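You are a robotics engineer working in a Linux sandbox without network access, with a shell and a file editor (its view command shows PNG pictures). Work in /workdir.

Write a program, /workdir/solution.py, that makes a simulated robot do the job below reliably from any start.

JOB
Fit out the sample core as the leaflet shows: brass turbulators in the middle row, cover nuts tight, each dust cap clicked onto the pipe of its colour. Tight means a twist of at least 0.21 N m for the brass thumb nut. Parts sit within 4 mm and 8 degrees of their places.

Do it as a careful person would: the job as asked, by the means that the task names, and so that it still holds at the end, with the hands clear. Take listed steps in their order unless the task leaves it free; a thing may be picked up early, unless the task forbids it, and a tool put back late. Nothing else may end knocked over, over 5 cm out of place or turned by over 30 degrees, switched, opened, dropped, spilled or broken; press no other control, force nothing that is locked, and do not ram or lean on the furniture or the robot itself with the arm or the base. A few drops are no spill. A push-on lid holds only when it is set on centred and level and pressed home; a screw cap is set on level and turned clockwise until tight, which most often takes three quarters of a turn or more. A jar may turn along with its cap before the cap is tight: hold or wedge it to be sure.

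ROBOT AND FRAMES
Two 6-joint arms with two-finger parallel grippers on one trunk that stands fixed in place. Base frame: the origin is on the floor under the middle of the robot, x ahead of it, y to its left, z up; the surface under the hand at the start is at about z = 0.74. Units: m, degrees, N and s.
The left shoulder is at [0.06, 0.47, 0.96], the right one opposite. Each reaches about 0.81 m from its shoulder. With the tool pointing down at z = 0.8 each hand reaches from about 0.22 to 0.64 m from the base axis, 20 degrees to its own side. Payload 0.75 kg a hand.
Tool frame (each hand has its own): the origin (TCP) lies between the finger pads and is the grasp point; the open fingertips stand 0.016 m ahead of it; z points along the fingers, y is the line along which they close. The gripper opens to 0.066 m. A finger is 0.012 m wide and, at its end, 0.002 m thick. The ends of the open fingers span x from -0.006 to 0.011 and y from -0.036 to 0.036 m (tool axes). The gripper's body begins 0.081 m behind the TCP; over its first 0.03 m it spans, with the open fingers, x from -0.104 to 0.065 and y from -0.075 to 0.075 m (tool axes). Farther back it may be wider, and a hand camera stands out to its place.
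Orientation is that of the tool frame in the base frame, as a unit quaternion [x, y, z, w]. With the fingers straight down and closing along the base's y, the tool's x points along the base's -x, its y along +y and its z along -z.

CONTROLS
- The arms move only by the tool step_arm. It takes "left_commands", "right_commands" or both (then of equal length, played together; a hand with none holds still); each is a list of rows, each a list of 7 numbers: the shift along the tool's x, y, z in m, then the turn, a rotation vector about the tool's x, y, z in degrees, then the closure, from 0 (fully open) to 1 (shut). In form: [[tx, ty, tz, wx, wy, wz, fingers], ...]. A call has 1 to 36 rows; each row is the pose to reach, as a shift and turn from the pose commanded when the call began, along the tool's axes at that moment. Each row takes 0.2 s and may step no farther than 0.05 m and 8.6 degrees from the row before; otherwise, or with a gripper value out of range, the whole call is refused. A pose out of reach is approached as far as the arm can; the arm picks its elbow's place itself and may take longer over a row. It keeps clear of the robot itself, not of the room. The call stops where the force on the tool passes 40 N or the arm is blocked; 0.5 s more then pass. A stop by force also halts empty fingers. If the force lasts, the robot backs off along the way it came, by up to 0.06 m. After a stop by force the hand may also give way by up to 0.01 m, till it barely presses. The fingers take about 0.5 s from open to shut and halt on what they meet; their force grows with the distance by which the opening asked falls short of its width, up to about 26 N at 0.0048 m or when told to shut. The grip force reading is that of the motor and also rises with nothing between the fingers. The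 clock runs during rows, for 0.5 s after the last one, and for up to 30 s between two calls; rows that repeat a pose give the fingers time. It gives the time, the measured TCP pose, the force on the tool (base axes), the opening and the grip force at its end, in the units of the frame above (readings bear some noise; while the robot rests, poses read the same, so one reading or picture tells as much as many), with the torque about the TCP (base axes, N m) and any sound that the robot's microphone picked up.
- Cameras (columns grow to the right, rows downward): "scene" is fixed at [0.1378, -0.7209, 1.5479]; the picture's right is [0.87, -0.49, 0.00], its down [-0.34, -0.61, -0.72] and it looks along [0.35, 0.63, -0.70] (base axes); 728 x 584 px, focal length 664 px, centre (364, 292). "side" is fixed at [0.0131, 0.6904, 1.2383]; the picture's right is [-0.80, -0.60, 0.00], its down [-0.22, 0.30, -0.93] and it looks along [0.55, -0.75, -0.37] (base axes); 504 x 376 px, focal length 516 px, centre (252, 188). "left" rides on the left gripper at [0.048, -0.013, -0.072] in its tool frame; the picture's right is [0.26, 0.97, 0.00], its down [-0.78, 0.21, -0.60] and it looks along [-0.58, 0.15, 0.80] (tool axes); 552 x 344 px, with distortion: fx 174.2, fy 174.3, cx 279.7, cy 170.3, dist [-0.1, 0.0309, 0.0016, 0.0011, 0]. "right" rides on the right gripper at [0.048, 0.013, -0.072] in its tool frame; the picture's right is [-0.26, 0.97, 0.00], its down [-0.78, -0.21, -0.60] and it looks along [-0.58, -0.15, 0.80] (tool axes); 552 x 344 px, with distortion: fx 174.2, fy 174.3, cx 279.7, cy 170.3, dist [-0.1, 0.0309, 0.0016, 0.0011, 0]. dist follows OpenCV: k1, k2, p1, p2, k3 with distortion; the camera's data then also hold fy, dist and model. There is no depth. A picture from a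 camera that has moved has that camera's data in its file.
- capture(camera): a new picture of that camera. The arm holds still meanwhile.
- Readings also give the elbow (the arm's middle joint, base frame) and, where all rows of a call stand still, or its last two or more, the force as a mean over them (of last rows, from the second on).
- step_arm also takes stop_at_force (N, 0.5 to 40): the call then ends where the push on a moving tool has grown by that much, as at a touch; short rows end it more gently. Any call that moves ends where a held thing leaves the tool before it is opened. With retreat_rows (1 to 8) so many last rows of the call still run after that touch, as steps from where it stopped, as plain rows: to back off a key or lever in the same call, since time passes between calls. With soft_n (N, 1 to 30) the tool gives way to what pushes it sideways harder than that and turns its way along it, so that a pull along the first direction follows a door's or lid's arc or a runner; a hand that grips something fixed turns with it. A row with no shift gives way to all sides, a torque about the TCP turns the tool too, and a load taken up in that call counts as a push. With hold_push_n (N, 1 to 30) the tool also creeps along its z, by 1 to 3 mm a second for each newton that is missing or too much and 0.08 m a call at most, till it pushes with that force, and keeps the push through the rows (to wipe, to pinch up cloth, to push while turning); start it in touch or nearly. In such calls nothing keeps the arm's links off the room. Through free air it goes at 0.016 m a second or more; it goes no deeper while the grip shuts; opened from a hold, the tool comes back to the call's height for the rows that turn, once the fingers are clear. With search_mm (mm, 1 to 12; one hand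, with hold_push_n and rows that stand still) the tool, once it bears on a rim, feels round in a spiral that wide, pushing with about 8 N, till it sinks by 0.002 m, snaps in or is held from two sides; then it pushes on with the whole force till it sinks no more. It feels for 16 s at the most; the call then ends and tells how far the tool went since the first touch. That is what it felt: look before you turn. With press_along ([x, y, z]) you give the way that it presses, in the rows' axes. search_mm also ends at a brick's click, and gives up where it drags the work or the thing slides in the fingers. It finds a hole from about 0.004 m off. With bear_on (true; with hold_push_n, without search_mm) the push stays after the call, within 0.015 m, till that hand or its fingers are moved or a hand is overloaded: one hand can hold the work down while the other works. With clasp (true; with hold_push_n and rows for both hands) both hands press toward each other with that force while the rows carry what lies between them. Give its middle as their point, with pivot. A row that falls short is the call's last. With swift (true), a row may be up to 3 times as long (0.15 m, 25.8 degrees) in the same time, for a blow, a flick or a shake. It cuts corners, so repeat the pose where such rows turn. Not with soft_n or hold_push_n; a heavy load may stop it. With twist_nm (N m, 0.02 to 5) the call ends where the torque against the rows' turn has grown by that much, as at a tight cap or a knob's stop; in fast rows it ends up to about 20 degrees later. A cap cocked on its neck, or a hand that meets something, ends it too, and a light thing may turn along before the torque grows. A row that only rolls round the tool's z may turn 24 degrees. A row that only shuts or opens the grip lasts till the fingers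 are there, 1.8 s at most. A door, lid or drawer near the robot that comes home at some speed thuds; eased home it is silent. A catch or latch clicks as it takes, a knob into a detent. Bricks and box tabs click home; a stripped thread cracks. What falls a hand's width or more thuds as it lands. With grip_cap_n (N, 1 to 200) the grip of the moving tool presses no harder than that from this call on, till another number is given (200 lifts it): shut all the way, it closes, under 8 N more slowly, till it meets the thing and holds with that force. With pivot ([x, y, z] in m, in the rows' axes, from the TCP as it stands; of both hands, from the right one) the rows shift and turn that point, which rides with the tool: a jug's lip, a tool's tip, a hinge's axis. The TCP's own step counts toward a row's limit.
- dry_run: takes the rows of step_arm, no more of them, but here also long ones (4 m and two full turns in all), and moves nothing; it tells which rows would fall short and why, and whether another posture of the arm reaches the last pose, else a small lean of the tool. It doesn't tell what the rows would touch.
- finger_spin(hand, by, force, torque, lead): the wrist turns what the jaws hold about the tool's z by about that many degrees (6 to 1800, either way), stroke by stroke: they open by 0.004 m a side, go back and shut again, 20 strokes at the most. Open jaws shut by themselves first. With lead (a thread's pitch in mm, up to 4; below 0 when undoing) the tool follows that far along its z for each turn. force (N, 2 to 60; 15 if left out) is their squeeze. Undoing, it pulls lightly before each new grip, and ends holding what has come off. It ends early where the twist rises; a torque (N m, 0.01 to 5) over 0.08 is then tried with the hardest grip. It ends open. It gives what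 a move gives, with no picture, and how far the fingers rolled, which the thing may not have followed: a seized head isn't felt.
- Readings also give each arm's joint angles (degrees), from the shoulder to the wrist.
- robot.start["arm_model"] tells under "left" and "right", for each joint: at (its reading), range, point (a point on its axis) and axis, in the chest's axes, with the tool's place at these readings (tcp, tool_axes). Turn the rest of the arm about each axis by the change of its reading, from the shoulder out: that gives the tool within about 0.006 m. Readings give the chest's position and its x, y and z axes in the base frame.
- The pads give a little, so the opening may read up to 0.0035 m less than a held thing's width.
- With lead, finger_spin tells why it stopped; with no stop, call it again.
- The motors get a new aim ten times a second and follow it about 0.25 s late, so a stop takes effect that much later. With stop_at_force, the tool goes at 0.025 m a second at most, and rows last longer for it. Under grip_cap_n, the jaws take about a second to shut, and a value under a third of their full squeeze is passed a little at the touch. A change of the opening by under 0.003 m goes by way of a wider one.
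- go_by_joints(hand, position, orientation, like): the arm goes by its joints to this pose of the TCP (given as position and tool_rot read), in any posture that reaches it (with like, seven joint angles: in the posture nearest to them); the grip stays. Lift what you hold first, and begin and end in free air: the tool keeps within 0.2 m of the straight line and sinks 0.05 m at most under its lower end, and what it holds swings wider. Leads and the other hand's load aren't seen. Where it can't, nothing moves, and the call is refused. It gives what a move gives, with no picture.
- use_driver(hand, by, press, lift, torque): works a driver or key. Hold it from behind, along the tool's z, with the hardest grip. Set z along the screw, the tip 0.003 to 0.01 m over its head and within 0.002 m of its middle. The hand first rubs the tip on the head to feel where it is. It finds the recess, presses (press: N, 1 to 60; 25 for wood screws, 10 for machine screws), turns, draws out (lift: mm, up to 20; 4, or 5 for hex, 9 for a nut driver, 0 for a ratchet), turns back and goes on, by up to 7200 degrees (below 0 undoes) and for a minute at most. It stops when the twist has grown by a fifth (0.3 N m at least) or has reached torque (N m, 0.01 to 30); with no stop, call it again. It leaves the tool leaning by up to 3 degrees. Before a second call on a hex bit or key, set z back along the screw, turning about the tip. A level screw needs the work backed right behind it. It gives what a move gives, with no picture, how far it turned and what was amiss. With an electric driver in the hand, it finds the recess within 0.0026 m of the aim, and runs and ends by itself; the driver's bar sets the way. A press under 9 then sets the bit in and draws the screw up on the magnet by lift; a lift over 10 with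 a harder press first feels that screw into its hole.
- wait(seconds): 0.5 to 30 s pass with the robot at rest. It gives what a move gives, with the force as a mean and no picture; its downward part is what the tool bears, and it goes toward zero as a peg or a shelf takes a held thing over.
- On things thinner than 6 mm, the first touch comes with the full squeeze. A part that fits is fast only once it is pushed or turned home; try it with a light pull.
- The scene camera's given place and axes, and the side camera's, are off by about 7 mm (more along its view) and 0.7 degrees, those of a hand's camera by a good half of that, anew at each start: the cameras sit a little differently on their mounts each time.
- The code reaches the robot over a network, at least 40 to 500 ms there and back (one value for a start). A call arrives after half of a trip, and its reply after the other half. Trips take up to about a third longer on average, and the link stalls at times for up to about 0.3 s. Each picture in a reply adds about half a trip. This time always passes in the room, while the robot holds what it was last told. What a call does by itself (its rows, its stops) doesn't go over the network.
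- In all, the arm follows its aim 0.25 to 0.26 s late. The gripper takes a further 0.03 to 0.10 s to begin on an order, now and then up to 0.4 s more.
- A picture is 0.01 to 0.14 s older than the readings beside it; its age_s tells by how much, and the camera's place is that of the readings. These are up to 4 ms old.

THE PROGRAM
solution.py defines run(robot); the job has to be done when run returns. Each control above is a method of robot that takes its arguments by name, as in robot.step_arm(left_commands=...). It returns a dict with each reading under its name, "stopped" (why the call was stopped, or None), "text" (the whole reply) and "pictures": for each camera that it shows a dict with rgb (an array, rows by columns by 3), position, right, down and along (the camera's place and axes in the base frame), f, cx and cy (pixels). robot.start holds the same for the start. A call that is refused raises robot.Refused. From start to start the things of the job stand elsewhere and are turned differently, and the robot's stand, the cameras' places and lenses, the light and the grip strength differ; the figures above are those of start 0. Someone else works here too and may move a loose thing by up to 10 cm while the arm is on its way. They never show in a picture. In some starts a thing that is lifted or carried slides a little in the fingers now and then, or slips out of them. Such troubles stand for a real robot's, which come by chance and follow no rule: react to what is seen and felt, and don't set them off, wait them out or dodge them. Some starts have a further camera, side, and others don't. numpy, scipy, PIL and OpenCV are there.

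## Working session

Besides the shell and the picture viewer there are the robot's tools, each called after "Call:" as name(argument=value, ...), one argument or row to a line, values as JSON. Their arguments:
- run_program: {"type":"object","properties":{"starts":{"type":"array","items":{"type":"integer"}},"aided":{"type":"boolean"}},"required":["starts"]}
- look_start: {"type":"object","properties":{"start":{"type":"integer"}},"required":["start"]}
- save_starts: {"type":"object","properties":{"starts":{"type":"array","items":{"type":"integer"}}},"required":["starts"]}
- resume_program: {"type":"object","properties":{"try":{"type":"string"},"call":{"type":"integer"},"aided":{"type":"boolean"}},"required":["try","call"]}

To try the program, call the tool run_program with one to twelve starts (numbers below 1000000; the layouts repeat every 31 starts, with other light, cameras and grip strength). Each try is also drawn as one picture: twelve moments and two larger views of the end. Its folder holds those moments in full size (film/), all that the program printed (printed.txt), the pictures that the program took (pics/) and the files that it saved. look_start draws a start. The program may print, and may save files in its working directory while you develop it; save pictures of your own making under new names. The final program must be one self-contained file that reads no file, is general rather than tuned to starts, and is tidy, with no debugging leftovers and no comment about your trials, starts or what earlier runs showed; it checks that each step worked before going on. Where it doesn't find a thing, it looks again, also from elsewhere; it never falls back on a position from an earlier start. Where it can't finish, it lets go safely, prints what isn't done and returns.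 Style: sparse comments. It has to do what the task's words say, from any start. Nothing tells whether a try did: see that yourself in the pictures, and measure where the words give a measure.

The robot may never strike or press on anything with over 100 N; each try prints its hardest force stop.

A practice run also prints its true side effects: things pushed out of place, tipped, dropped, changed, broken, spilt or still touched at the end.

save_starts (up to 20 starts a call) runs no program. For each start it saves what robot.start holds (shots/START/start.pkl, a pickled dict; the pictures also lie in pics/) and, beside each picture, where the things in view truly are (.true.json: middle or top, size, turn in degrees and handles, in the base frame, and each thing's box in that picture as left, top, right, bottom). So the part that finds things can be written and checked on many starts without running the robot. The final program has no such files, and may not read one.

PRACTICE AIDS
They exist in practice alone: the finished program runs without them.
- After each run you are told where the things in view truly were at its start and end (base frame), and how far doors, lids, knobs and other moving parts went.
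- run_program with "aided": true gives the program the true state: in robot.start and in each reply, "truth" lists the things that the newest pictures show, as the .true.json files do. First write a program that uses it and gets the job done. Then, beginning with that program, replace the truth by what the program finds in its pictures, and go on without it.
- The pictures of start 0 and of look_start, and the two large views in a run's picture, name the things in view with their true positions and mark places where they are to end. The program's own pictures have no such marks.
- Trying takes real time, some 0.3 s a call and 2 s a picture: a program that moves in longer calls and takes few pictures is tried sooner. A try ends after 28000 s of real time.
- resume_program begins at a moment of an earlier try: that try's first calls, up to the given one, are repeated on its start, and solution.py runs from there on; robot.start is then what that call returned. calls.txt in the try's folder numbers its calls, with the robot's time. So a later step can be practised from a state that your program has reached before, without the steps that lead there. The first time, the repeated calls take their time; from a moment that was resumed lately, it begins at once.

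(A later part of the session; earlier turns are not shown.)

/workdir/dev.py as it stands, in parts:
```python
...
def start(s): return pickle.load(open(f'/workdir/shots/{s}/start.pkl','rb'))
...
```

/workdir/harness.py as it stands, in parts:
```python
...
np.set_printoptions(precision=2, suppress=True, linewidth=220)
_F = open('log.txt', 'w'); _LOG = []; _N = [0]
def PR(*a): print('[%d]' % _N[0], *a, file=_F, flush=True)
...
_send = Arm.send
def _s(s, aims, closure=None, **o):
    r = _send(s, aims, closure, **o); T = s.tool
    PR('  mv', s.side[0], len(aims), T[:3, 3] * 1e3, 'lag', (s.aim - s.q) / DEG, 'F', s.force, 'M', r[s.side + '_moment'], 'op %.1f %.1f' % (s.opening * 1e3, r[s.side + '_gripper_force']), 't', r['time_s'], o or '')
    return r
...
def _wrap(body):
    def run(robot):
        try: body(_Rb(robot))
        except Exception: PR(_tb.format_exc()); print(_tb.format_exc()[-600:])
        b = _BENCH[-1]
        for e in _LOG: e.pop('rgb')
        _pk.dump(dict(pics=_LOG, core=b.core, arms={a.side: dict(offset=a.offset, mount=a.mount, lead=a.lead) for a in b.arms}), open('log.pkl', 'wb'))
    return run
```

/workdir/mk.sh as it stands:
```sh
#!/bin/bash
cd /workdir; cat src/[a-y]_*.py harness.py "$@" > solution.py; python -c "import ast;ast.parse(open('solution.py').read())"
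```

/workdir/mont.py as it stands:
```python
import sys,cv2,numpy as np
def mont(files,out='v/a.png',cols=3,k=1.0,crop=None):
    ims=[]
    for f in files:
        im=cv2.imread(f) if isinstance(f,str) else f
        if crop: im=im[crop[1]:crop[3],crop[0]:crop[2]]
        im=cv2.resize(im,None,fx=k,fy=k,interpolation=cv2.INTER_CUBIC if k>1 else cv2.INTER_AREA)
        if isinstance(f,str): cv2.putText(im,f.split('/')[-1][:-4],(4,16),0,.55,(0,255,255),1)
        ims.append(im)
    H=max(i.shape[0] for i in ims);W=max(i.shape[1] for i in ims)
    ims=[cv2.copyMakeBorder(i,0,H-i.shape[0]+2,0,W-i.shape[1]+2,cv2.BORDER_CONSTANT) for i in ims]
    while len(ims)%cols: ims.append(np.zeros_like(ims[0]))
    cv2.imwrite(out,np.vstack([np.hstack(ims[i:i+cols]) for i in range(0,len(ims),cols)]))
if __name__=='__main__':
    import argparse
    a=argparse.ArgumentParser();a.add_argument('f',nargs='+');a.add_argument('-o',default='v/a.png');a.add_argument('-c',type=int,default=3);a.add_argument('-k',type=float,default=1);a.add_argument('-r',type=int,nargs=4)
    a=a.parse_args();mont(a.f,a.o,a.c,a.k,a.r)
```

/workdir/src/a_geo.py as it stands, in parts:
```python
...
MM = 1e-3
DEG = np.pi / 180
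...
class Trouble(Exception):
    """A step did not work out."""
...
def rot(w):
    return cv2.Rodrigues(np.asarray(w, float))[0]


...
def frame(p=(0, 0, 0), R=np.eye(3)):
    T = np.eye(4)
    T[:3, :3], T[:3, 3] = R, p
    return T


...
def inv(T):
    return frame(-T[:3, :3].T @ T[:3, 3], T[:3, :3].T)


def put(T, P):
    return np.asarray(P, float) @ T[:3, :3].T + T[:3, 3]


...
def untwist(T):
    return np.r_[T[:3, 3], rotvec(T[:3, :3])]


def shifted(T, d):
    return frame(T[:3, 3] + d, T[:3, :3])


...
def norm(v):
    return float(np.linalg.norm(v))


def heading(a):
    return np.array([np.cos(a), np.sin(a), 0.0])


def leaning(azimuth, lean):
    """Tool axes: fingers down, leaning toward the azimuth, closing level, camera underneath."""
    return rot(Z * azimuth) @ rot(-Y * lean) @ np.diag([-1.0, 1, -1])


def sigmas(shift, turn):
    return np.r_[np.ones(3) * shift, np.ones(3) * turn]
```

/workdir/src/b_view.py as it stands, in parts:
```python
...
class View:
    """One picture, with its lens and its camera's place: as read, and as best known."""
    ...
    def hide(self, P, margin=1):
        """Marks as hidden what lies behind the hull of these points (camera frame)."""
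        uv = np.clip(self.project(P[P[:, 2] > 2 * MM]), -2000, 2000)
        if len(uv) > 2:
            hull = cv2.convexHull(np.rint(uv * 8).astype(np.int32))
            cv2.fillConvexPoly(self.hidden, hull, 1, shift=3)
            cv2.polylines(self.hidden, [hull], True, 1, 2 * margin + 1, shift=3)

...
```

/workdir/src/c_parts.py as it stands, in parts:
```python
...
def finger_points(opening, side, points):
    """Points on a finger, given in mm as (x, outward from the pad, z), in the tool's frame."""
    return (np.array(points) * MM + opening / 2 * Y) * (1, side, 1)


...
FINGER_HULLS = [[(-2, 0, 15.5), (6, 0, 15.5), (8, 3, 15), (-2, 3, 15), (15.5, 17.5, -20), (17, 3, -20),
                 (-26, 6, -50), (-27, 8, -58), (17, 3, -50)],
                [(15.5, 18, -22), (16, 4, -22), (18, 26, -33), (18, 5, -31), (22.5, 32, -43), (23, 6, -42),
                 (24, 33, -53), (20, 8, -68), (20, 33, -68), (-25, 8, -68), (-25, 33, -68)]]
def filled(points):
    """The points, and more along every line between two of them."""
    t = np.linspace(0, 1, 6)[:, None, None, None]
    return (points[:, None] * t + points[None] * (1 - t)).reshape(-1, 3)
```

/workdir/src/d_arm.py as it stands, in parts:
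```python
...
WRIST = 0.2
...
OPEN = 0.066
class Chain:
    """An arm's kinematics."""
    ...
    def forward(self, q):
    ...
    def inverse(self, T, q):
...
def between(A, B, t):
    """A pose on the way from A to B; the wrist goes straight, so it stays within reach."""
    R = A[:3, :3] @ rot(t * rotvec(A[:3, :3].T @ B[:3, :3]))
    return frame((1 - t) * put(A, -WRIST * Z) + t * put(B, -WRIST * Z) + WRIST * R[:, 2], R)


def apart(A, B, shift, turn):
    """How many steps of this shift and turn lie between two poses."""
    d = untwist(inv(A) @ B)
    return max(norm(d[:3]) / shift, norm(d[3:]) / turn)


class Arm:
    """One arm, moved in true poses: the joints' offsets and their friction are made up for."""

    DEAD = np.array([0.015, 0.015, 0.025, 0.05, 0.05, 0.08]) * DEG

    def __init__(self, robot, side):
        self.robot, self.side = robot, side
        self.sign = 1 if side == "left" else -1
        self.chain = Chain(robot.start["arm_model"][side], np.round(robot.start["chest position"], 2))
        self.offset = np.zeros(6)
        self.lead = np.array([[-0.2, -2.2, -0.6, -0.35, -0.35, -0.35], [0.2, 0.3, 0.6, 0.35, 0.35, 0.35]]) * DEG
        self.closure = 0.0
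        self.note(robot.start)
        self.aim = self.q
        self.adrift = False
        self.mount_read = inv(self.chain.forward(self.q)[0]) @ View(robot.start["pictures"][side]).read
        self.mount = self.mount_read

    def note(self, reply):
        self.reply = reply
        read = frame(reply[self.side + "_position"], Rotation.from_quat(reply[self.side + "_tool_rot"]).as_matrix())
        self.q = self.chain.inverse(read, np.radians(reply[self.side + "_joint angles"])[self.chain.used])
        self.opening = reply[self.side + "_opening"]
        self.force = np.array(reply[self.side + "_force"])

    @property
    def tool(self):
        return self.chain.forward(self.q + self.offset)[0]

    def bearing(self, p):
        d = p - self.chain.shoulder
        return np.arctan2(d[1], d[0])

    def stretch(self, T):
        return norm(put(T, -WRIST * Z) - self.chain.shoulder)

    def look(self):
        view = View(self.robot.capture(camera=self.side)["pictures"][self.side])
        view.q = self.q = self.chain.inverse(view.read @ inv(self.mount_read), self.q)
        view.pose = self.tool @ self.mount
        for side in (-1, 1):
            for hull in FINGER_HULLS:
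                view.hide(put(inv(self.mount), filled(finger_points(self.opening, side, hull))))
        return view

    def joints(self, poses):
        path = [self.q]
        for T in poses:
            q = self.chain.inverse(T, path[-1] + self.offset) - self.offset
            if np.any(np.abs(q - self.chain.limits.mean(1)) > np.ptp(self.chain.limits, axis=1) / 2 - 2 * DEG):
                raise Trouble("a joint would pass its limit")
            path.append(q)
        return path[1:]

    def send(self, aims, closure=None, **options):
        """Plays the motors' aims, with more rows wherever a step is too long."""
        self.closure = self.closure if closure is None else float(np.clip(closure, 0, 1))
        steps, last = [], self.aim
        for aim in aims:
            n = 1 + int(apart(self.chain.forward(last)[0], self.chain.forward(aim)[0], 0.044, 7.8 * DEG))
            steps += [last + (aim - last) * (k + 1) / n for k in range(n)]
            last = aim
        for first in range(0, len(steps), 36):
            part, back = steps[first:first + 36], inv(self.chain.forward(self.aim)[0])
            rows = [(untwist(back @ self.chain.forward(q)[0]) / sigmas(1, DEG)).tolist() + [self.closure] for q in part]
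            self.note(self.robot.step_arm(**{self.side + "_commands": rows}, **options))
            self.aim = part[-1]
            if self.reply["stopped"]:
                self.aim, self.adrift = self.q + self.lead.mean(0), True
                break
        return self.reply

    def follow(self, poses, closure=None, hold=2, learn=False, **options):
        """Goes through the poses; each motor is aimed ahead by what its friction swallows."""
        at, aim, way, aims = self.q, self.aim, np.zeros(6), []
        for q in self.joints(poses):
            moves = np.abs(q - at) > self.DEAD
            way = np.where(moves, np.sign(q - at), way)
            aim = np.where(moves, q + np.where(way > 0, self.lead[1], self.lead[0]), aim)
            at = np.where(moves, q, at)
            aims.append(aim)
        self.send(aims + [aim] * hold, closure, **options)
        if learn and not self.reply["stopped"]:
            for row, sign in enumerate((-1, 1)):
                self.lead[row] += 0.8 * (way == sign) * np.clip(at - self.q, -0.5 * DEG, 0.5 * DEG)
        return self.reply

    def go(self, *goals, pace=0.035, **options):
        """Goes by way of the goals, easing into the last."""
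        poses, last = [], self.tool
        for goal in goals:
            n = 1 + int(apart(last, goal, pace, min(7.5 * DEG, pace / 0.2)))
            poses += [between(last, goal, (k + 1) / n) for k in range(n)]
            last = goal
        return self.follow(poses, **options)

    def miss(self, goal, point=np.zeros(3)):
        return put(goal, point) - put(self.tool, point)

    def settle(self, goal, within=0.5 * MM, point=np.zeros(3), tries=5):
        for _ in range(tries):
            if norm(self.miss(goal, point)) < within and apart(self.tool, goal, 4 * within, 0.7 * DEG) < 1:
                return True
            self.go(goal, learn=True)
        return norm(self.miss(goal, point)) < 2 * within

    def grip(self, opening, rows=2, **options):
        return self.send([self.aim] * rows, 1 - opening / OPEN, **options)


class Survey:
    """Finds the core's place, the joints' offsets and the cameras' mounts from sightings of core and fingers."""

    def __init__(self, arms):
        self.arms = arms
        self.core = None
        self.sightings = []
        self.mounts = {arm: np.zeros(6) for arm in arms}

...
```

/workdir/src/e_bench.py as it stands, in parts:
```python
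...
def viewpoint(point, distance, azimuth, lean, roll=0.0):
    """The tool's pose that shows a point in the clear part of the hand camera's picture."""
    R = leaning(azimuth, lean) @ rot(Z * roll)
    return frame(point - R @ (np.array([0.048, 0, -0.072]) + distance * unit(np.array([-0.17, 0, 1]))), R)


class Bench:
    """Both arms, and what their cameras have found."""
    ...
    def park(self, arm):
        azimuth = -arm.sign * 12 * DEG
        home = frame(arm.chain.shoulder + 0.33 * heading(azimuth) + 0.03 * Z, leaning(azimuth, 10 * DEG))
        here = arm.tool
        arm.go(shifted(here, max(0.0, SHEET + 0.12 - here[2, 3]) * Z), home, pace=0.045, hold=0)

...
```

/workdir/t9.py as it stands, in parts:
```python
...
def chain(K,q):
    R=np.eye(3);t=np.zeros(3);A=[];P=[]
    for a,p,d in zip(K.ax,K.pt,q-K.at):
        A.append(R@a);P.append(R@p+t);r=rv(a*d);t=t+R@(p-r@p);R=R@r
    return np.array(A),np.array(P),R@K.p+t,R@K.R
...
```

View /workdir/v/a.png

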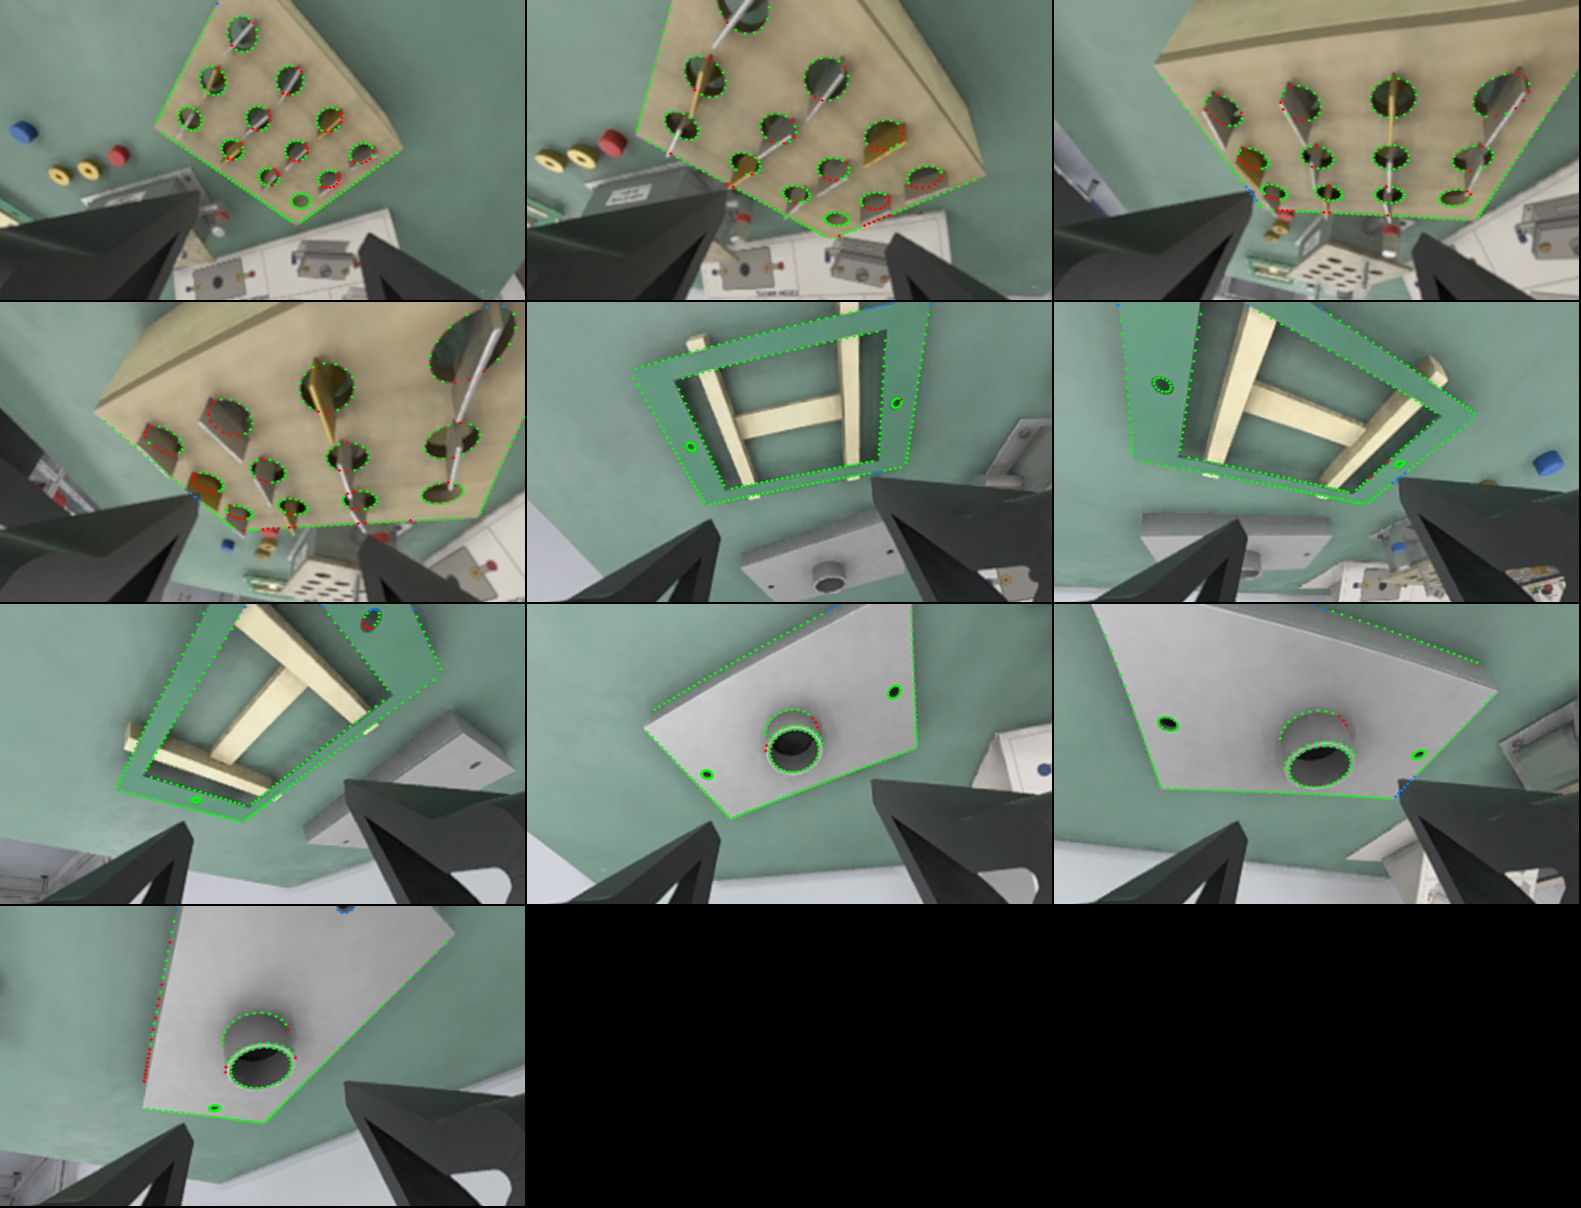

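```bash
cd /workdir; python - <<'EOF'
s=open('src/d_arm.py').read()
a=s.index('class Arm:');b=s.index('class Survey:')
new='''class Arm:
    """One arm, moved in true poses: the joints' offsets, their sag and their friction are made up for."""

    DEAD = np.array([0.012, 0.02, 0.025, 0.05, 0.05, 0.08]) * DEG
    BAND = np.array([0.14, 0.85, 0.27, 0.12, 0.10, 0.12]) * DEG

    def __init__(self, robot, side):
        self.robot, self.side = robot, side
        self.sign = 1 if side == "left" else -1
        self.chain = Chain(robot.start["arm_model"][side], np.round(robot.start["chest position"], 2))
        self.offset, self.way = np.zeros(6), np.zeros(6)
        self.sag = np.array([0, -1.3, -0.35, 0, -0.4, 0]) * DEG
        self.closure = 0.0
        self.note(robot.wait(seconds=1.0))
        view = View(robot.capture(camera=side)["pictures"][side])
        self.mount = self.mount_read = inv(self.chain.forward(self.q)[0]) @ view.read
        self.swing_to(self.q)

    def note(self, reply):
        self.reply = reply
        read = frame(reply[self.side + "_position"], Rotation.from_quat(reply[self.side + "_tool_rot"]).as_matrix())
        self.q = self.chain.inverse(read, np.radians(reply[self.side + "_joint angles"])[self.chain.used])
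        self.opening = reply[self.side + "_opening"]
        self.force = np.array(reply[self.side + "_force"])

    @property
    def tool(self):
        return self.chain.forward(self.q + self.offset)[0]

    def bearing(self, p):
        d = p - self.chain.shoulder
        return np.arctan2(d[1], d[0])

    def stretch(self, T):
        return norm(put(T, -WRIST * Z) - self.chain.shoulder)

    def look(self):
        view = View(self.robot.capture(camera=self.side)["pictures"][self.side])
        view.q = self.q = self.chain.inverse(view.read @ inv(self.mount_read), self.q)
        view.pose = self.tool @ self.mount
        for side in (-1, 1):
            for hull in FINGER_HULLS:
                view.hide(put(inv(self.mount), filled(finger_points(self.opening, side, hull))))
        return view

    def joints(self, poses):
        path = [self.q]
        for T in poses:
            q = self.chain.inverse(T, path[-1] + self.offset) - self.offset
            if np.any(np.abs(q - self.chain.limits.mean(1)) > np.ptp(self.chain.limits, axis=1) / 2 - 2 * DEG):
                raise Trouble("a joint would pass its limit")
            path.append(q)
        return path[1:]

    def swing_to(self, aim):
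        """Goes by the joints; this also makes the motors' aim known again."""
        T, like = self.chain.forward(aim)[0], np.zeros(7)
        like[self.chain.used] = np.degrees(aim)
        self.note(self.robot.go_by_joints(hand=self.side, position=T[:3, 3].tolist(), like=like.tolist(),
                                          orientation=Rotation.from_matrix(T[:3, :3]).as_quat().tolist()))
        self.aim, self.adrift = aim, False

    def send(self, aims, closure=None, **options):
        """Plays the motors' aims, with more rows wherever a step is too long."""
        self.closure = self.closure if closure is None else float(np.clip(closure, 0, 1))
        steps, last = [], self.aim
        for aim in aims:
            n = 1 + int(apart(self.chain.forward(last)[0], self.chain.forward(aim)[0], 0.044, 7.8 * DEG))
            steps += [last + (aim - last) * (k + 1) / n for k in range(n)]
            last = aim
        for first in range(0, len(steps), 36):
            part, back = steps[first:first + 36], inv(self.chain.forward(self.aim)[0])
            rows = [(untwist(back @ self.chain.forward(q)[0]) / sigmas(1, DEG)).tolist() + [self.closure] for q in part]
            self.note(self.robot.step_arm(**{self.side + "_commands": rows}, **options))
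            self.aim = part[-1]
            if self.reply["stopped"]:
                self.aim, self.adrift = self.q + self.sag, True
                break
        return self.reply

    def follow(self, path, closure=None, hold=2, learn=0.0, **options):
        """Goes through the joint angles; each motor is aimed ahead by what its friction swallows."""
        at, aim, aims, told = self.q, self.aim, [], np.zeros(6, bool)
        for q in path:
            moves = np.abs(q - at) > self.DEAD
            self.way = np.where(moves, np.sign(q - at), self.way)
            aim = np.where(moves, q + self.sag + self.way * self.BAND, aim)
            at, told = np.where(moves, q, at), told | moves
            aims.append(aim)
        self.send(aims + [aim] * hold, closure, **options)
        if not self.reply["stopped"]:
            self.sag = self.sag + learn * told * np.clip(at - self.q, -0.6 * DEG, 0.6 * DEG)
        return self.reply

    def go(self, *goals, pace=0.035, **options):
        """Goes straight by way of the goals."""
        poses, last = [], self.tool
        for goal in goals:
            n = 1 + int(apart(last, goal, pace, min(7.5 * DEG, pace / 0.2)))
            poses += [between(last, goal, (k + 1) / n) for k in range(n)]
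            last = goal
        return self.follow(self.joints(poses), **options)

    def miss(self, goal, point=np.zeros(3)):
        return put(goal, point) - put(self.tool, point)

    def nudge(self, point, shift, slack=2 * MM, rows=1, **options):
        """Shifts a point of the tool a little by the three great joints; the shoulder turns back only if it must."""
        T, axes, points = self.chain.forward(self.q + self.offset)
        J = np.cross(axes[:3], put(T, point) - points[:3]).T
        dq = np.linalg.solve(J, shift)
        if dq[1] * self.way[1] < 0:
            level = np.insert(np.linalg.solve(J[:2, ::2], shift[:2]), 1, 0)
            dq = level if abs(J[2] @ level - shift[2]) < slack else dq
        return self.follow([self.q + np.r_[dq, 0, 0, 0] * (k + 1) / rows for k in range(rows)], **options)

    def grip(self, opening, rows=2, **options):
        return self.send([self.aim] * rows, 1 - opening / OPEN, **options)


'''
open('src/d_arm.py','w').write(s[:a]+new+s[b:])
h=open('harness.py').read()
h=h.replace("    r = _send(s, aims, closure, **o); T = s.tool\n","    q0 = s.q; r = _send(s, aims, closure, **o); T = s.tool\n    _MV.append(dict(n=_N[0], side=s.side, q0=q0, q=s.q, aim=s.aim, way=s.way.copy(), sag=s.sag.copy(), F=s.force, M=r[s.side + '_moment'], rows=len(aims), op=s.opening, t=r['time_s']))\n")
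h=h.replace("_LOG = [];","_LOG = []; _MV = [];").replace("dict(pics=_LOG,","dict(pics=_LOG, moves=_MV,").replace("lead=a.lead","sag=a.sag")
h=h.replace("'lag', (s.aim - s.q) / DEG,","'q', np.round(s.q / DEG), 'lag', (s.aim - s.q) / DEG,")
open('harness.py','w').write(h)
EOF
cat > x3.py <<'EOF'
def body(robot):
    B=Bench(robot);L,R=B.arms;rng=np.random.default_rng(3)
    for a in(L,R):
        B.park(B.arms[a is L])
        for trial in range(12):
            var=trial%2
            if var==0: r=rng.uniform(.62,.745);az=-a.sign*rng.uniform(30,50)*DEG;sw=rng.uniform(-8,8)*DEG
            p=a.chain.shoulder+r*heading(az);p[2]=.93;th=15*DEG
            G=frame(p,leaning(az+sw,th))
            while a.stretch(G)>(.57 if th<45*DEG else .59): th+=DEG;G=frame(p,leaning(az+sw,th))
            poi=G[:3,:3].T@(-.075*Z);Rz=rot(-Z*az);err=lambda G:Rz@a.miss(G,poi)*1e3
            H=[];a.go(shifted(G,.05*Z-.08*heading(az)+rng.normal(size=3)*.015),hold=0)
            a.go(shifted(G,.025*Z),shifted(G,.01*Z),pace=.02,hold=3,learn=.8);H.append(err(shifted(G,.01*Z)))
            for h in(.006,.004,.003,.003,.003,-.003):
                Gh=shifted(G,h*Z)
                if var==0: a.go(Gh,pace=.003,hold=2,learn=.8)
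                else: a.nudge(poi,a.miss(Gh,poi),rows=1+(h<0),hold=2,learn=.8)
                H.append(err(Gh))
            for h in(-.02,-.045):
                Gh=shifted(G,h*Z);a.go(Gh,pace=.006,hold=1,learn=.5);H.append(err(Gh))
            PR('R',var,'%3.0f %3.0f'%(a.q[2]/DEG,a.q[4]/DEG),'|'.join(' '.join('%4.1f'%x for x in w) for w in H),untwist(inv(a.tool)@Gh)[3:]/DEG)
    B.park(R)
    L.go(frame([.45,.08,.98],leaning(-42*DEG,60*DEG)));L.grip(.01)
    for d,sw,ln in((.25,0,45),(.22,30,50),(.22,-20,50)):
        R.go(viewpoint(put(L.tool,[0.02,0,-.08]),d,(48+sw)*DEG,(ln+25)*DEG),pace=.045,hold=3);R.look()
    for roll in(-60,-90,-120):
        L.go(frame([.45,.08,.98],leaning(-42*DEG,60*DEG)@rot(Z*roll*DEG)));R.look();L.look()
    L.go(frame([.45,.08,.98],leaning(-42*DEG,60*DEG)))
    for roll in(60,100):
        L.go(frame([.45,.08,.98],leaning(-42*DEG,60*DEG)@rot(Z*roll*DEG)));R.look();L.look()
run=_wrap(body)
EOF
./mk.sh x3.py
```

```text
(no output)
```

Call:
run_program(
  starts=[0,9],
)

```text
start 0: the program ran to its end; ended at 407 s after 253 calls; force stops 0; side effects: none; picture: runs/011_start0/film.png
truly, at the start (base frame, m): steel turbulator middle [0.429, 0.25, 0.786], turned -86.0 degrees; steel turbulator middle [0.447, 0.172, 0.786], turned -77.0 degrees; steel turbulator middle [0.473, 0.261, 0.786], turned -68.0 degrees; steel turbulator middle [0.483, 0.222, 0.786], turned -86.0 degrees; steel turbulator middle [0.527, 0.232, 0.786], turned -77.0 degrees; steel turbulator middle [0.537, 0.194, 0.786], turned -68.0 degrees; steel turbulator middle [0.563, 0.282, 0.786], turned -86.0 degrees; steel turbulator middle [0.572, 0.243, 0.786], turned -77.0 degrees; brass turbulator middle [0.438, 0.211, 0.786],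 turned -68.0 degrees; brass turbulator middle [0.492, 0.183, 0.786], turned -86.0 degrees; brass turbulator middle [0.518, 0.271, 0.786], turned -77.0 degrees; header gasket middle [0.502, -0.328, 0.757], turned -75.0 degrees; header cover middle [0.675, -0.349, 0.765], turned -96.0 degrees; brass thumb nut middle [0.377, -0.04, 0.747], turned -120.0 degrees; brass thumb nut middle [0.282, -0.318, 0.747], turned -72.0 degrees; red dust cap middle [0.322, -0.043, 0.748], turned -20.0 degrees
truly, at the end (base frame, m): steel turbulator middle [0.429, 0.25, 0.786], turned -86.0 degrees; steel turbulator middle [0.447, 0.172, 0.786], turned -77.0 degrees; steel turbulator middle [0.473, 0.261, 0.786], turned -68.0 degrees; steel turbulator middle [0.483, 0.222, 0.786], turned -86.0 degrees; steel turbulator middle [0.527, 0.232, 0.786], turned -77.0 degrees; steel turbulator middle [0.537, 0.194, 0.786], turned -68.0 degrees; steel turbulator middle [0.563, 0.282, 0.786], turned -86.0 degrees; steel turbulator middle [0.572, 0.243, 0.786], turned -77.0 degrees; brass turbulator middle [0.438, 0.211, 0.786], turned -68.0 degrees; brass turbulator middle [0.492, 0.183, 0.786], turned -86.0 degrees; brass turbulator middle [0.518, 0.271, 0.786], turned -77.0 degrees; header gasket middle [0.502, -0.328, 0.757], turned -75.0 degrees; header cover middle [0.675, -0.349, 0.765], turned -96.0 degrees; brass thumb nut middle [0.377, -0.04, 0.747], turned -120.0 degrees; brass thumb nut middle [0.282, -0.318, 0.747], turned -72.0 degrees; red dust cap middle [0.322, -0.043, 0.748], turned -20.0 degrees
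st):
  File "solution.py", line 744, in run
    try: body(_Rb(robot))
         ~~~~^^^^^^^^^^^^
  File "solution.py", line 774, in body
    R.go(viewpoint(put(L.tool,[0.02,0,-.08]),d,(48+sw)*DEG,(ln+25)*DEG),pace=.045,hold=3);R.look()
    ~~~~^^^^^^^^^^^^^^^^^^^^^^^^^^^^^^^^^^^^^^^^^^^^^^^^^^^^^^^^^^^^^^^^^^^^^^^^^^^^^^^^^
  File "solution.py", line 556, in go
    return self.follow(self.joints(poses), **options)
                       ~~~~~~~~~~~^^^^^^^
  File "solution.py", line 505, in joints
    raise Trouble("a joint would pass its limit")
<run_path>.Trouble: a joint would pass its limit

start 9: the program ran to its end; ended at 380 s after 253 calls; force stops 0; side effects: none; picture: runs/011_start9/film.png
truly, at the start (base frame, m): steel turbulator middle [0.394, 0.232, 0.786], turned -107.0 degrees; steel turbulator middle [0.383, 0.153, 0.786], turned -98.0 degrees; steel turbulator middle [0.44, 0.225, 0.786], turned -89.0 degrees; steel turbulator middle [0.434, 0.186, 0.786], turned -107.0 degrees; steel turbulator middle [0.48, 0.179, 0.786], turned -98.0 degrees; steel turbulator middle [0.474, 0.14, 0.786], turned -89.0 degrees; steel turbulator middle [0.531, 0.212, 0.786], turned -107.0 degrees; steel turbulator middle [0.525, 0.173, 0.786], turned -98.0 degrees; brass turbulator middle [0.388, 0.193, 0.786], turned -89.0 degrees; brass turbulator middle [0.428, 0.146, 0.786], turned -107.0 degrees; brass turbulator middle [0.485, 0.219, 0.786], turned -98.0 degrees; header gasket middle [0.429, -0.325, 0.757], turned -70.0 degrees; header cover middle [0.644, -0.363, 0.765], turned -79.0 degrees; brass thumb nut middle [0.373, -0.041, 0.747], turned -114.0 degrees; brass thumb nut middle [0.418, -0.105, 0.747], turned -69.0 degrees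; red dust cap middle [0.474, 0.07, 0.748], turned -65.0 degrees
truly, at the end (base frame, m): steel turbulator middle [0.394, 0.232, 0.786], turned -107.0 degrees; steel turbulator middle [0.383, 0.153, 0.786], turned -98.0 degrees; steel turbulator middle [0.44, 0.225, 0.786], turned -89.0 degrees; steel turbulator middle [0.434, 0.186, 0.786], turned -107.0 degrees; steel turbulator middle [0.48, 0.179, 0.786], turned -98.0 degrees; steel turbulator middle [0.474, 0.14, 0.786], turned -89.0 degrees; steel turbulator middle [0.531, 0.212, 0.786], turned -107.0 degrees; steel turbulator middle [0.525, 0.173, 0.786], turned -98.0 degrees; brass turbulator middle [0.388, 0.193, 0.786], turned -89.0 degrees; brass turbulator middle [0.428, 0.146, 0.786], turned -107.0 degrees; brass turbulator middle [0.485, 0.219, 0.786], turned -98.0 degrees; header gasket middle [0.429, -0.325, 0.757], turned -70.0 degrees; header cover middle [0.644, -0.363, 0.765], turned -79.0 degrees; brass thumb nut middle [0.373, -0.041, 0.747], turned -114.0 degrees; brass thumb nut middle [0.418, -0.105, 0.747], turned -69.0 degrees; red dust cap middle [0.474, 0.07, 0.748], turned -65.0 degrees
st):
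  File "solution.py", line 744, in run
    try: body(_Rb(robot))
         ~~~~^^^^^^^^^^^^
  File "solution.py", line 774, in body
    R.go(viewpoint(put(L.tool,[0.02,0,-.08]),d,(48+sw)*DEG,(ln+25)*DEG),pace=.045,hold=3);R.look()
    ~~~~^^^^^^^^^^^^^^^^^^^^^^^^^^^^^^^^^^^^^^^^^^^^^^^^^^^^^^^^^^^^^^^^^^^^^^^^^^^^^^^^^
  File "solution.py", line 556, in go
    return self.follow(self.joints(poses), **options)
                       ~~~~~~~~~~~^^^^^^^
  File "solution.py", line 505, in joints
    raise Trouble("a joint would pass its limit")
<run_path>.Trouble: a joint would pass its limit
```

```bash
cd /workdir; grep -h ' R ' runs/011_start0/log.txt | cut -d' ' -f3- | sort -s -k1,1 | cut -c1-190; echo;  grep -h ' R ' runs/011_start9/log.txt | cut -d' ' -f3- | sort -s -k1,1 | cut -c1-190| tail -12; python -c "
from dev import *
print(start(0)['arm_model']['left']['range'])"
```

```text
0  57  53 -1.6 -1.0 -0.9| 0.4  0.0  3.5| 2.0 -0.3  2.0|-1.2 -0.2 -0.3| 0.0 -0.4  0.4| 1.0  1.0 -1.5|-0.8 -0.2 -2.3| 0.7  0.0 -0.8| 0.0 -0.2  0.3 [-0.1  -0.12 -0.21]
0  58  51  2.3 -0.2  1.5|-0.2  0.1 -0.5|-0.5  0.8  3.9| 1.8 -0.1  4.6| 1.6 -0.1  0.9| 1.2  0.7  0.6|-2.0 -0.2 -5.3| 1.3 -0.5  0.2|-0.9 -0.4 -0.9 [-0.03  0.26 -0.2 ]
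0  50  32  0.1 -0.4 -0.8| 1.7  0.2  3.5|-0.0  1.8  1.7|-0.1 -0.9  1.0| 0.0 -0.4  3.9|-0.1  0.2 -1.8| 0.4  0.6 -0.2|-1.1  0.2 -8.4|-2.0  0.8 -4.0 [-0.17  0.82 -0.21]
0  46  34  1.2 -0.8  0.1| 1.5  0.8  3.9|-2.6  0.3 -5.2|-1.9 -0.3 -0.6| 1.4 -0.7  1.4|-0.0 -0.6  2.0| 0.1  1.7  0.7|-1.7 -0.2 -6.0|-0.6  0.9 -3.0 [-0.02  0.42  0.23]
0  47  34 -1.7 -0.3 -7.3| 0.7 -1.3  1.7|-0.6  0.2 -1.4|-0.4 -0.4  1.3| 1.4  0.4  4.0|-2.1  0.3 -1.7| 2.2 -0.1  3.3|-1.2 -0.1 -7.1|-0.6  1.7 -1.7 [-0.43  0.22  0.21]
0  43  31 -0.4  0.3 -0.2|-0.1  0.3  2.7| 1.6 -0.4  9.0| 0.6 -0.5 -0.2|-0.4 -0.0  0.6| 1.2 -0.7  1.4| 1.1  1.6  2.0|-2.1 -1.1 -8.9|-1.5  0.0 -6.9 [-0.33  0.62 -0.15]
0  56  47 -0.5 -1.6  2.0| 0.3  0.0  3.1|-0.6  0.8  1.3| 0.9 -0.9  2.5|-0.5  0.2 -0.5|-0.4 -0.5 -0.5|-0.4 -0.7 -3.0|-0.4 -1.4 -4.5|-0.5  0.7 -3.9 [ 0.24  0.16 -0.01]
0  44  28  2.1 -0.2  4.4| 0.3  0.1  1.9| 0.6  1.8  1.4| 0.4  0.3  2.3|-0.3 -0.2  1.6| 0.9 -0.1  2.5| 0.7  0.2  2.0|-1.7 -0.4 -6.7|-0.2  0.0 -3.5 [-0.11  0.62  0.05]
0  56  42 -1.9  0.8 -5.3|-0.5  0.2 -0.1| 0.3  0.2  2.4| 0.3  0.9  2.5|-0.1 -0.7  3.2| 0.3  0.5  3.2| 0.3  0.4  0.2|-1.2 -0.6 -6.9|-1.3 -0.9 -6.4 [ 0.21  0.5  -0.27]
0  43  26  1.1 -0.1  2.8|-1.3 -0.1 -0.9| 0.8  1.0  0.9| 1.0 -0.3 -0.4|-1.5 -0.6 -2.2| 0.5  0.2  0.4| 0.5 -0.7  1.8|-0.1 -0.1 -1.1| 0.4  0.0 -1.2 [-0.08  0.28 -0.2 ]
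0  53  30  1.3  0.0 -0.3|-0.4 -0.2 -2.9|-0.5 -0.0  0.3|-0.5 -0.1 -0.2| 0.8  0.3  3.5| 1.7  0.4  4.3|-1.8 -0.4 -4.9|-0.2  0.8 -3.4|-0.2  1.0 -1.8 [-0.16  0.32  0.1 ]
0  45  36  1.4  0.5  4.9| 0.8 -0.6  1.3| 0.5 -0.7 -1.4|-1.1 -1.1 -1.4| 0.3 -2.0  1.6|-0.4  0.6  0.6|-0.1  0.4 -2.8|-0.5  0.3 -4.4|-0.7  0.9 -3.1 [-0.12  0.43 -0.11]
1  58  53  0.2 -0.9  0.2|-0.3  0.3  0.9| 1.3 -1.2  2.6|-0.9  0.4 -2.3|-0.7  0.1  2.1| 1.1 -0.2  3.6|-1.3  0.2 -4.3| 1.9 -0.5  3.6| 0.8 -0.9 -3.1 [ 0.04  0.21 -0.02]
1  58  52 -0.2 -1.1  1.2|-0.4 -0.3 -1.0|-1.8 -0.1 -2.1|-0.5  0.2 -0.6| 1.7 -0.3  3.9|-0.8  1.2 -0.2| 0.3 -0.3  0.2| 5.2  0.1  9.1| 0.9  0.6 -3.9 [ 0.05 -0.12  0.19]
1  50  34 -0.8  0.8 -3.5| 0.3 -0.8  0.1|-0.2  0.1 -0.3|-0.5  0.3 -0.6| 0.7 -0.2  2.2|-1.0 -0.1 -0.5|-0.2  0.4  2.0| 2.1 -0.1  6.7|-0.3 -0.9 -3.3 [ 0.11  0.03 -0.35]
1  45  35  1.6 -0.0  3.5|-1.2 -0.3 -2.4|-0.0  1.8  2.7| 0.8 -0.2  6.9| 2.6 -0.3  7.7|-2.1  0.7 -1.5| 2.7 -0.3  5.6| 1.2  1.5  3.7|-0.9 -0.3 -10.8 [-0.01  0.56  0.19]
1  48  34  3.2 -3.1  2.1|-3.2  1.6 -4.7| 0.3  0.3  1.6|-1.0  0.2 -1.2| 1.3  0.5  2.8|-1.7 -0.3 -1.5| 0.5 -0.4  0.2|-1.0  0.2  2.6|-0.8  0.8 -3.6 [-0.15  0.4  -0.02]
1  43  31 -0.6 -2.0  0.5|-2.8  0.9 -3.5|-2.1  0.3 -1.7| 2.9 -0.9 10.7| 0.7  1.0  2.3| 0.0 -0.4 -2.4|-0.9  0.1 -7.1|-1.3  0.0 -0.3|-0.2  1.1 -3.7 [-0.49  0.3  -0.05]
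1  56  46 -2.0 -0.5 -0.7| 0.2 -0.2  1.8|-0.1  0.5  0.2|-1.5 -0.3 -0.9| 4.6 -0.7  7.1| 0.9  0.0  0.4|-0.9  0.1 -4.1|-1.4  0.6 -0.3|-0.9 -0.2 -0.8 [-0.13  0.17 -0.01]
1  43  28  0.7 -2.4 -0.0|-1.1 -1.1  1.2| 1.7  0.0  9.6| 3.1 -0.3  5.7|-1.0  0.6 -2.5| 0.6  1.2  0.4|-0.4  0.4 -6.6|-3.3  1.7 -9.6|-3.1  0.8 -7.6 [-0.06  1.03 -0.41]
1  56  42  0.8  1.4 -3.3| 1.1 -2.1  2.1| 0.8  1.4  0.5| 0.1 -0.1  0.1|-0.5 -0.1  0.9|-0.5  0.8  1.3|-1.7 -0.7 -0.4| 0.3 -1.7  5.2|-1.9 -0.2 -4.9 [-0.01  0.44 -0.21]
1  41  28  2.3 -1.1  4.4| 2.7  0.3  2.5| 2.1 -1.0  3.7| 0.3  1.0  1.1|-0.0  1.5  0.3|-0.9 -0.9 -1.5|-1.2 -1.3  0.2| 1.3 -0.1  6.1| 0.2 -0.1 -2.1 [-0.23 -0.47  0.03]
1  53  32  0.9 -0.7 -0.8|-0.2  0.2  0.7|-0.2  0.2  1.3|-0.4 -2.0  2.1| 1.1  1.5  2.8|-0.8  1.0 -1.8|-3.9 -0.2 -7.1| 3.8  0.4  7.1| 2.6  1.0  1.9 [-0.16 -0.8   0.31]
1  44  36  1.9 -0.9  4.3|-0.6  0.8 -1.0|-1.4  0.6 -2.2| 0.4 -0.6  2.8| 1.8  0.0  2.1|-2.0  0.5 -4.7|-1.1  1.5 -2.0|-0.0  0.9 -0.6|-0.9 -0.0 -0.7 [-0.12  0.19  0.01]

1  57  53  1.0 -0.1 -0.4|-3.7 -0.8 -2.3| 1.6  1.2  3.4| 1.2 -0.6  2.2|-1.1  0.1 -1.6| 0.5  0.8  0.7|-0.0  0.2 -0.6|-2.8  0.2  1.9|-2.8 -0.8 -3.2 [0.17 0.55 0.18]
1  58  51 -1.2 -0.7 -1.6| 0.8  0.0  2.5| 0.3  0.2  0.8| 0.0 -0.9 -0.2|-0.5  0.7 -0.1| 0.8 -0.8  3.1| 0.8  0.9 -0.3|-1.0  1.2  1.4|-1.0 -0.7 -3.6 [-0.18  0.42 -0.02]
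1  49  34 -0.9  0.5  1.9|-0.6 -0.6 -1.3| 1.0  0.5  2.1|-0.9 -1.2 -1.3| 1.4  0.8  6.0| 1.7  0.6  6.0| 0.8 -0.6 -0.5| 0.3 -0.0 -1.8|-2.7  0.9 -8.0 [ 0.04  0.62 -0.13]
1  45  35  0.0  1.4 -1.9| 1.5 -1.4  3.7| 0.7  0.0  1.2| 0.5  0.1 -0.0| 0.4  0.3 -0.1|-0.7  0.4  0.7|-0.4 -0.2  0.5| 0.3  0.2 -1.3|-1.3 -0.3 -3.5 [0.04 0.38 0.08]
1  46  34  1.6 -0.7  3.2| 0.5  0.6  3.3| 0.3 -0.5  1.5|-0.0  1.3 -0.2|-0.4 -1.3  0.4|-0.0  0.8  2.4| 0.1 -1.4 -0.4|-1.8  0.5 -1.4|-1.9  0.2 -1.3 [-0.08  0.1  -0.16]
1  43  31  3.0 -1.8  4.8|-2.4  0.0 -3.1| 0.0  1.4  1.2| 0.9  0.8  2.7|-3.3 -1.4 -5.3| 1.4  1.5  7.3| 1.0  0.0  2.7| 1.9  2.7  6.6|-2.0 -0.3 -3.8 [0.02 0.56 0.08]
1  56  47 -0.8  1.3 -2.4| 1.8 -0.3  3.3| 0.2 -0.2 -0.6|-0.7 -0.1 -1.6|-1.2  0.0 -0.6| 0.4  0.3  3.1|-1.1 -0.8 -0.8| 2.3 -1.2  8.0| 0.1  0.0 -3.3 [ 0.01  0.1  -0.05]
1  43  29  1.4 -1.4  2.7| 1.7 -1.4  5.1|-0.2  0.5  1.6| 1.7  0.8  2.9|-0.7  0.6 -4.5|-0.0  0.7  3.4| 0.2 -0.9 -0.7| 6.2 -1.9 15.2|-0.6 -0.4 -7.8 [ 0.07  0.32 -0.08]
1  56  42  0.1  1.7 -0.6| 0.4 -0.3  0.7| 0.9 -0.1  1.7| 0.6 -0.1  0.7| 0.2  0.6 -0.1|-1.6 -1.2 -0.2| 1.2 -0.9  0.8|-0.9  0.0 -0.6| 0.3  0.6  0.1 [ 0.07 -0.16 -0.03]
1  42  27 -0.5 -0.3 -0.7| 0.0 -0.3  0.3| 0.2  0.5 -0.6|-1.3  0.6 -2.1| 1.4  0.3  3.9|-0.3  0.2  0.6|-0.8  0.0  0.1| 1.3 -0.2  2.7|-0.4  1.0 -0.4 [-0.24 -0.18 -0.04]
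1  53  31 -0.1 -0.2 -2.1| 1.0 -0.4  1.7|-0.8  0.2  0.3|-0.2 -0.3  0.2| 0.5  0.4  1.9| 0.8  0.3  2.1|-0.9 -0.4 -1.5| 4.2 -0.1  7.2| 0.5 -1.9 -1.9 [ 0.46 -0.07 -0.08]
1  43  37 -0.6  2.6 -4.3|-1.7 -1.7 -2.7| 1.5 -1.1  3.0| 0.1 -0.3 -1.4| 0.1  1.3 -1.4|-0.7  0.4 -0.3|-0.2 -0.3  0.9| 2.8 -1.0 12.7|-0.1 -0.1 -4.4 [ 0.04 -0.18 -0.12]
[[-175.0, 175.0], [-104.0, 70.0], [0.0, 0.0], [2.0, 178.0], [-175.0, 175.0], [-105.0, 126.0], [-175.0, 175.0]]
```

```bash
cd /workdir; cat > a1.py <<'EOF'
from dev import *
L=pickle.load(open('runs/011_start0/log.pkl','rb'));s=start(0)
M=[m for m in L['moves'] if m['side']=='left'];ch=Chain(s['arm_model']['left'],np.round(s['chest position'],2))
def tau(m):
    T,ax,pt=ch.forward(m['q']);J=np.vstack([np.cross(ax,T[:3,3]-pt).T,ax.T]);return J.T@np.r_[m['F'],m['M']]
prev=M[30]
for m in M[31:63]:
    t=tau(m);print(m['n'],'%2d'%m['rows'],' | '.join('%5.2f %5.2f lag %5.2f t %5.2f'%((m['aim']-prev['aim'])[j]/DEG,(m['q']-m['q0'])[j]/DEG,(m['aim']-m['q'])[j]/DEG,t[j]) for j in(0,1,2,4)));prev=m
A=np.array([[*(m['aim']-m['q'])/DEG,*tau(m)] for m in M[1:120]])
for j in range(6):
    p=np.polyfit(A[:,6+j],A[:,j],1);print(j,p,np.std(A[:,j]-np.polyval(p,A[:,6+j])),np.std(A[:,j]))
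EOF
python a1.py
```

```text
39  9  0.54  0.19 lag  0.25 t  0.68 | 23.24 21.29 lag -0.37 t -0.49 | -29.62 -29.29 lag -0.58 t  0.35 |  7.88  7.83 lag  0.40 t  0.48
40  3  0.07  0.07 lag  0.25 t -0.19 |  0.30  0.71 lag -0.79 t  0.83 | -0.57 -1.10 lag -0.04 t  2.48 |  0.00  0.87 lag -0.47 t  1.94
41  3  0.02  0.00 lag  0.27 t -0.03 |  0.37  0.13 lag -0.55 t -1.32 |  0.00  0.01 lag -0.05 t -0.81 |  0.00 -0.39 lag -0.09 t -0.11
42  3  0.00  0.12 lag  0.15 t  0.23 |  0.03 -0.10 lag -0.43 t -1.05 |  0.35  0.60 lag -0.30 t -0.87 |  0.00 -0.32 lag  0.23 t -0.29
43  3 -0.19 -0.02 lag -0.02 t  0.18 |  0.00  0.10 lag -0.53 t  0.11 |  0.16  0.53 lag -0.67 t  1.20 |  0.00 -0.11 lag  0.34 t  1.00
44  3  0.31  0.10 lag  0.18 t -0.20 |  0.00  0.11 lag -0.64 t  0.92 | -0.81 -0.87 lag -0.61 t  2.47 |  0.00  0.35 lag -0.01 t  1.91
45  4 -0.37 -0.08 lag -0.11 t  0.08 |  0.78  0.70 lag -0.56 t -0.10 | -0.16 -0.26 lag -0.51 t  0.55 |  0.00  0.23 lag -0.24 t  0.59
46  4 -0.04 -0.06 lag -0.09 t  0.23 | -2.45 -0.13 lag -2.88 t -0.58 |  5.49  5.14 lag -0.16 t -2.68 | -4.80 -4.73 lag -0.31 t -2.07
47  4  0.29  0.09 lag  0.10 t -0.56 |  2.63  0.26 lag -0.51 t -0.43 |  2.50  2.24 lag  0.10 t  0.25 | -4.11 -3.84 lag -0.58 t  0.43
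48  3 -6.87 -6.59 lag -0.17 t -0.20 | -14.17 -12.00 lag -2.69 t  0.28 | 13.18 13.38 lag -0.10 t -1.69 | -18.02 -18.51 lag -0.09 t -1.16
49  8  2.84  2.60 lag  0.07 t -0.17 | 19.61 17.32 lag -0.39 t -0.95 | -26.26 -25.91 lag -0.45 t -0.80 |  7.54  7.31 lag  0.14 t -0.32
50  4 -0.34 -0.10 lag -0.17 t  0.62 |  0.35  0.71 lag -0.75 t -0.24 |  0.17 -0.10 lag -0.19 t  1.40 | -0.33  0.23 lag -0.42 t  1.38
51  3  0.30  0.02 lag  0.11 t  0.05 | -1.87  0.04 lag -2.65 t  0.09 |  0.40  0.21 lag  0.00 t -1.38 | -0.71 -0.64 lag -0.49 t -1.23
52  3  0.00  0.00 lag  0.11 t -0.82 | -0.18  0.04 lag -2.88 t -0.38 |  0.31 -0.08 lag  0.39 t -2.07 | -0.29  0.00 lag -0.78 t -1.65
53  3  0.00  0.02 lag  0.09 t -0.40 | -0.22 -0.13 lag -2.97 t  0.35 |  0.35  0.89 lag -0.15 t -1.74 | -0.26 -0.92 lag -0.12 t -1.57
54  4 -0.28 -0.19 lag  0.00 t  0.98 | -0.12 -0.10 lag -2.98 t  2.24 | -0.90 -0.87 lag -0.18 t  1.53 |  0.68  1.09 lag -0.53 t  0.53
55  5  0.42  0.34 lag  0.08 t -0.43 |  1.88  0.07 lag -1.18 t -0.69 |  1.61  1.26 lag  0.17 t -0.60 | -1.53 -1.43 lag -0.63 t -0.24
56  4 -0.41 -0.09 lag -0.24 t -0.04 |  0.85  0.14 lag -0.47 t -2.11 |  1.72  1.75 lag  0.14 t -1.53 | -2.52 -2.50 lag -0.65 t -0.53
57  7 -0.04 -0.10 lag -0.18 t  0.21 |  1.78  1.79 lag -0.48 t -1.02 |  1.98  2.38 lag -0.25 t -0.67 | -3.42 -4.16 lag  0.08 t -0.14
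58  5 -0.94 -0.90 lag -0.21 t -0.10 | -28.27 -26.07 lag -2.68 t -0.15 | 23.77 23.68 lag -0.16 t -2.02 |  3.44  2.94 lag  0.58 t -1.37
59  9  1.23  1.06 lag -0.04 t  0.36 | 25.79 23.53 lag -0.43 t -1.37 | -29.46 -29.60 lag -0.02 t -1.06 |  4.86  5.67 lag -0.23 t -0.37
60  3 -0.32 -0.20 lag -0.16 t  1.39 |  0.58  0.63 lag -0.48 t -0.14 | -0.59 -0.03 lag -0.58 t  1.48 |  0.00  0.10 lag -0.33 t  1.46
61  3  0.32  0.09 lag  0.07 t -0.13 |  0.27  0.21 lag -0.42 t -0.67 | -0.18 -0.09 lag -0.66 t  0.86 |  0.00 -0.13 lag -0.20 t  1.07
62  3  0.00  0.02 lag  0.05 t -0.27 |  0.09  0.11 lag -0.44 t  0.35 |  0.00 -0.07 lag -0.59 t  1.43 |  0.00 -0.04 lag -0.16 t  1.23
63  3 -0.28 -0.04 lag -0.19 t  0.63 |  0.00  0.18 lag -0.61 t -0.17 |  0.59  0.02 lag -0.02 t  0.82 |  0.00  0.21 lag -0.36 t  0.75
64  3  0.29  0.11 lag -0.01 t -0.18 |  0.00  0.05 lag -0.66 t  0.50 | -0.72 -0.46 lag -0.28 t  1.44 |  0.00  0.02 lag -0.39 t  1.20
65  4  0.00 -0.01 lag  0.01 t  0.22 |  0.74  0.76 lag -0.68 t  0.70 |  0.00 -0.09 lag -0.19 t  1.63 |  0.00 -0.06 lag -0.32 t  1.20
66  4 -0.37 -0.23 lag -0.14 t -0.30 | -2.12  0.17 lag -2.96 t -0.69 |  4.61  3.90 lag  0.52 t -2.32 | -4.50 -3.94 lag -0.88 t -1.66
67  5  0.35  0.12 lag  0.09 t -0.49 |  2.88  0.66 lag -0.75 t -1.64 |  2.17  2.05 lag  0.64 t -1.10 | -3.71 -3.66 lag -0.93 t -0.35
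68  5 -1.35 -1.16 lag -0.10 t -0.09 | -26.51 -24.50 lag -2.76 t  0.39 | 24.10 24.50 lag  0.24 t -1.82 |  0.18 -0.76 lag  0.01 t -1.35
69  9 -1.39 -1.52 lag  0.03 t  0.12 | 26.95 24.03 lag  0.17 t -1.04 | -35.25 -33.40 lag -1.60 t -0.88 |  9.62  8.88 lag  0.75 t -0.37
70  4  0.46  0.37 lag  0.12 t -0.65 |  0.55  1.19 lag -0.48 t  0.74 | -0.38 -1.14 lag -0.84 t  2.26 | -0.02  0.79 lag -0.06 t  1.85
0 [-0.1  0. ] 0.13720429838580128 0.14425273151079726
1 [-0.44 -1.4 ] 0.9500394184254712 1.0498928304049318
2 [-0.08 -0.24] 0.43115648396194184 0.44694582051786225
3 [-0.12  0.01] 0.3243676377731223 0.3245039455348732
4 [-0.04 -0.21] 0.3626724041262852 0.36542076615808355
5 [0.71 0.02] 0.3589167526266105 0.3593942356698088
```

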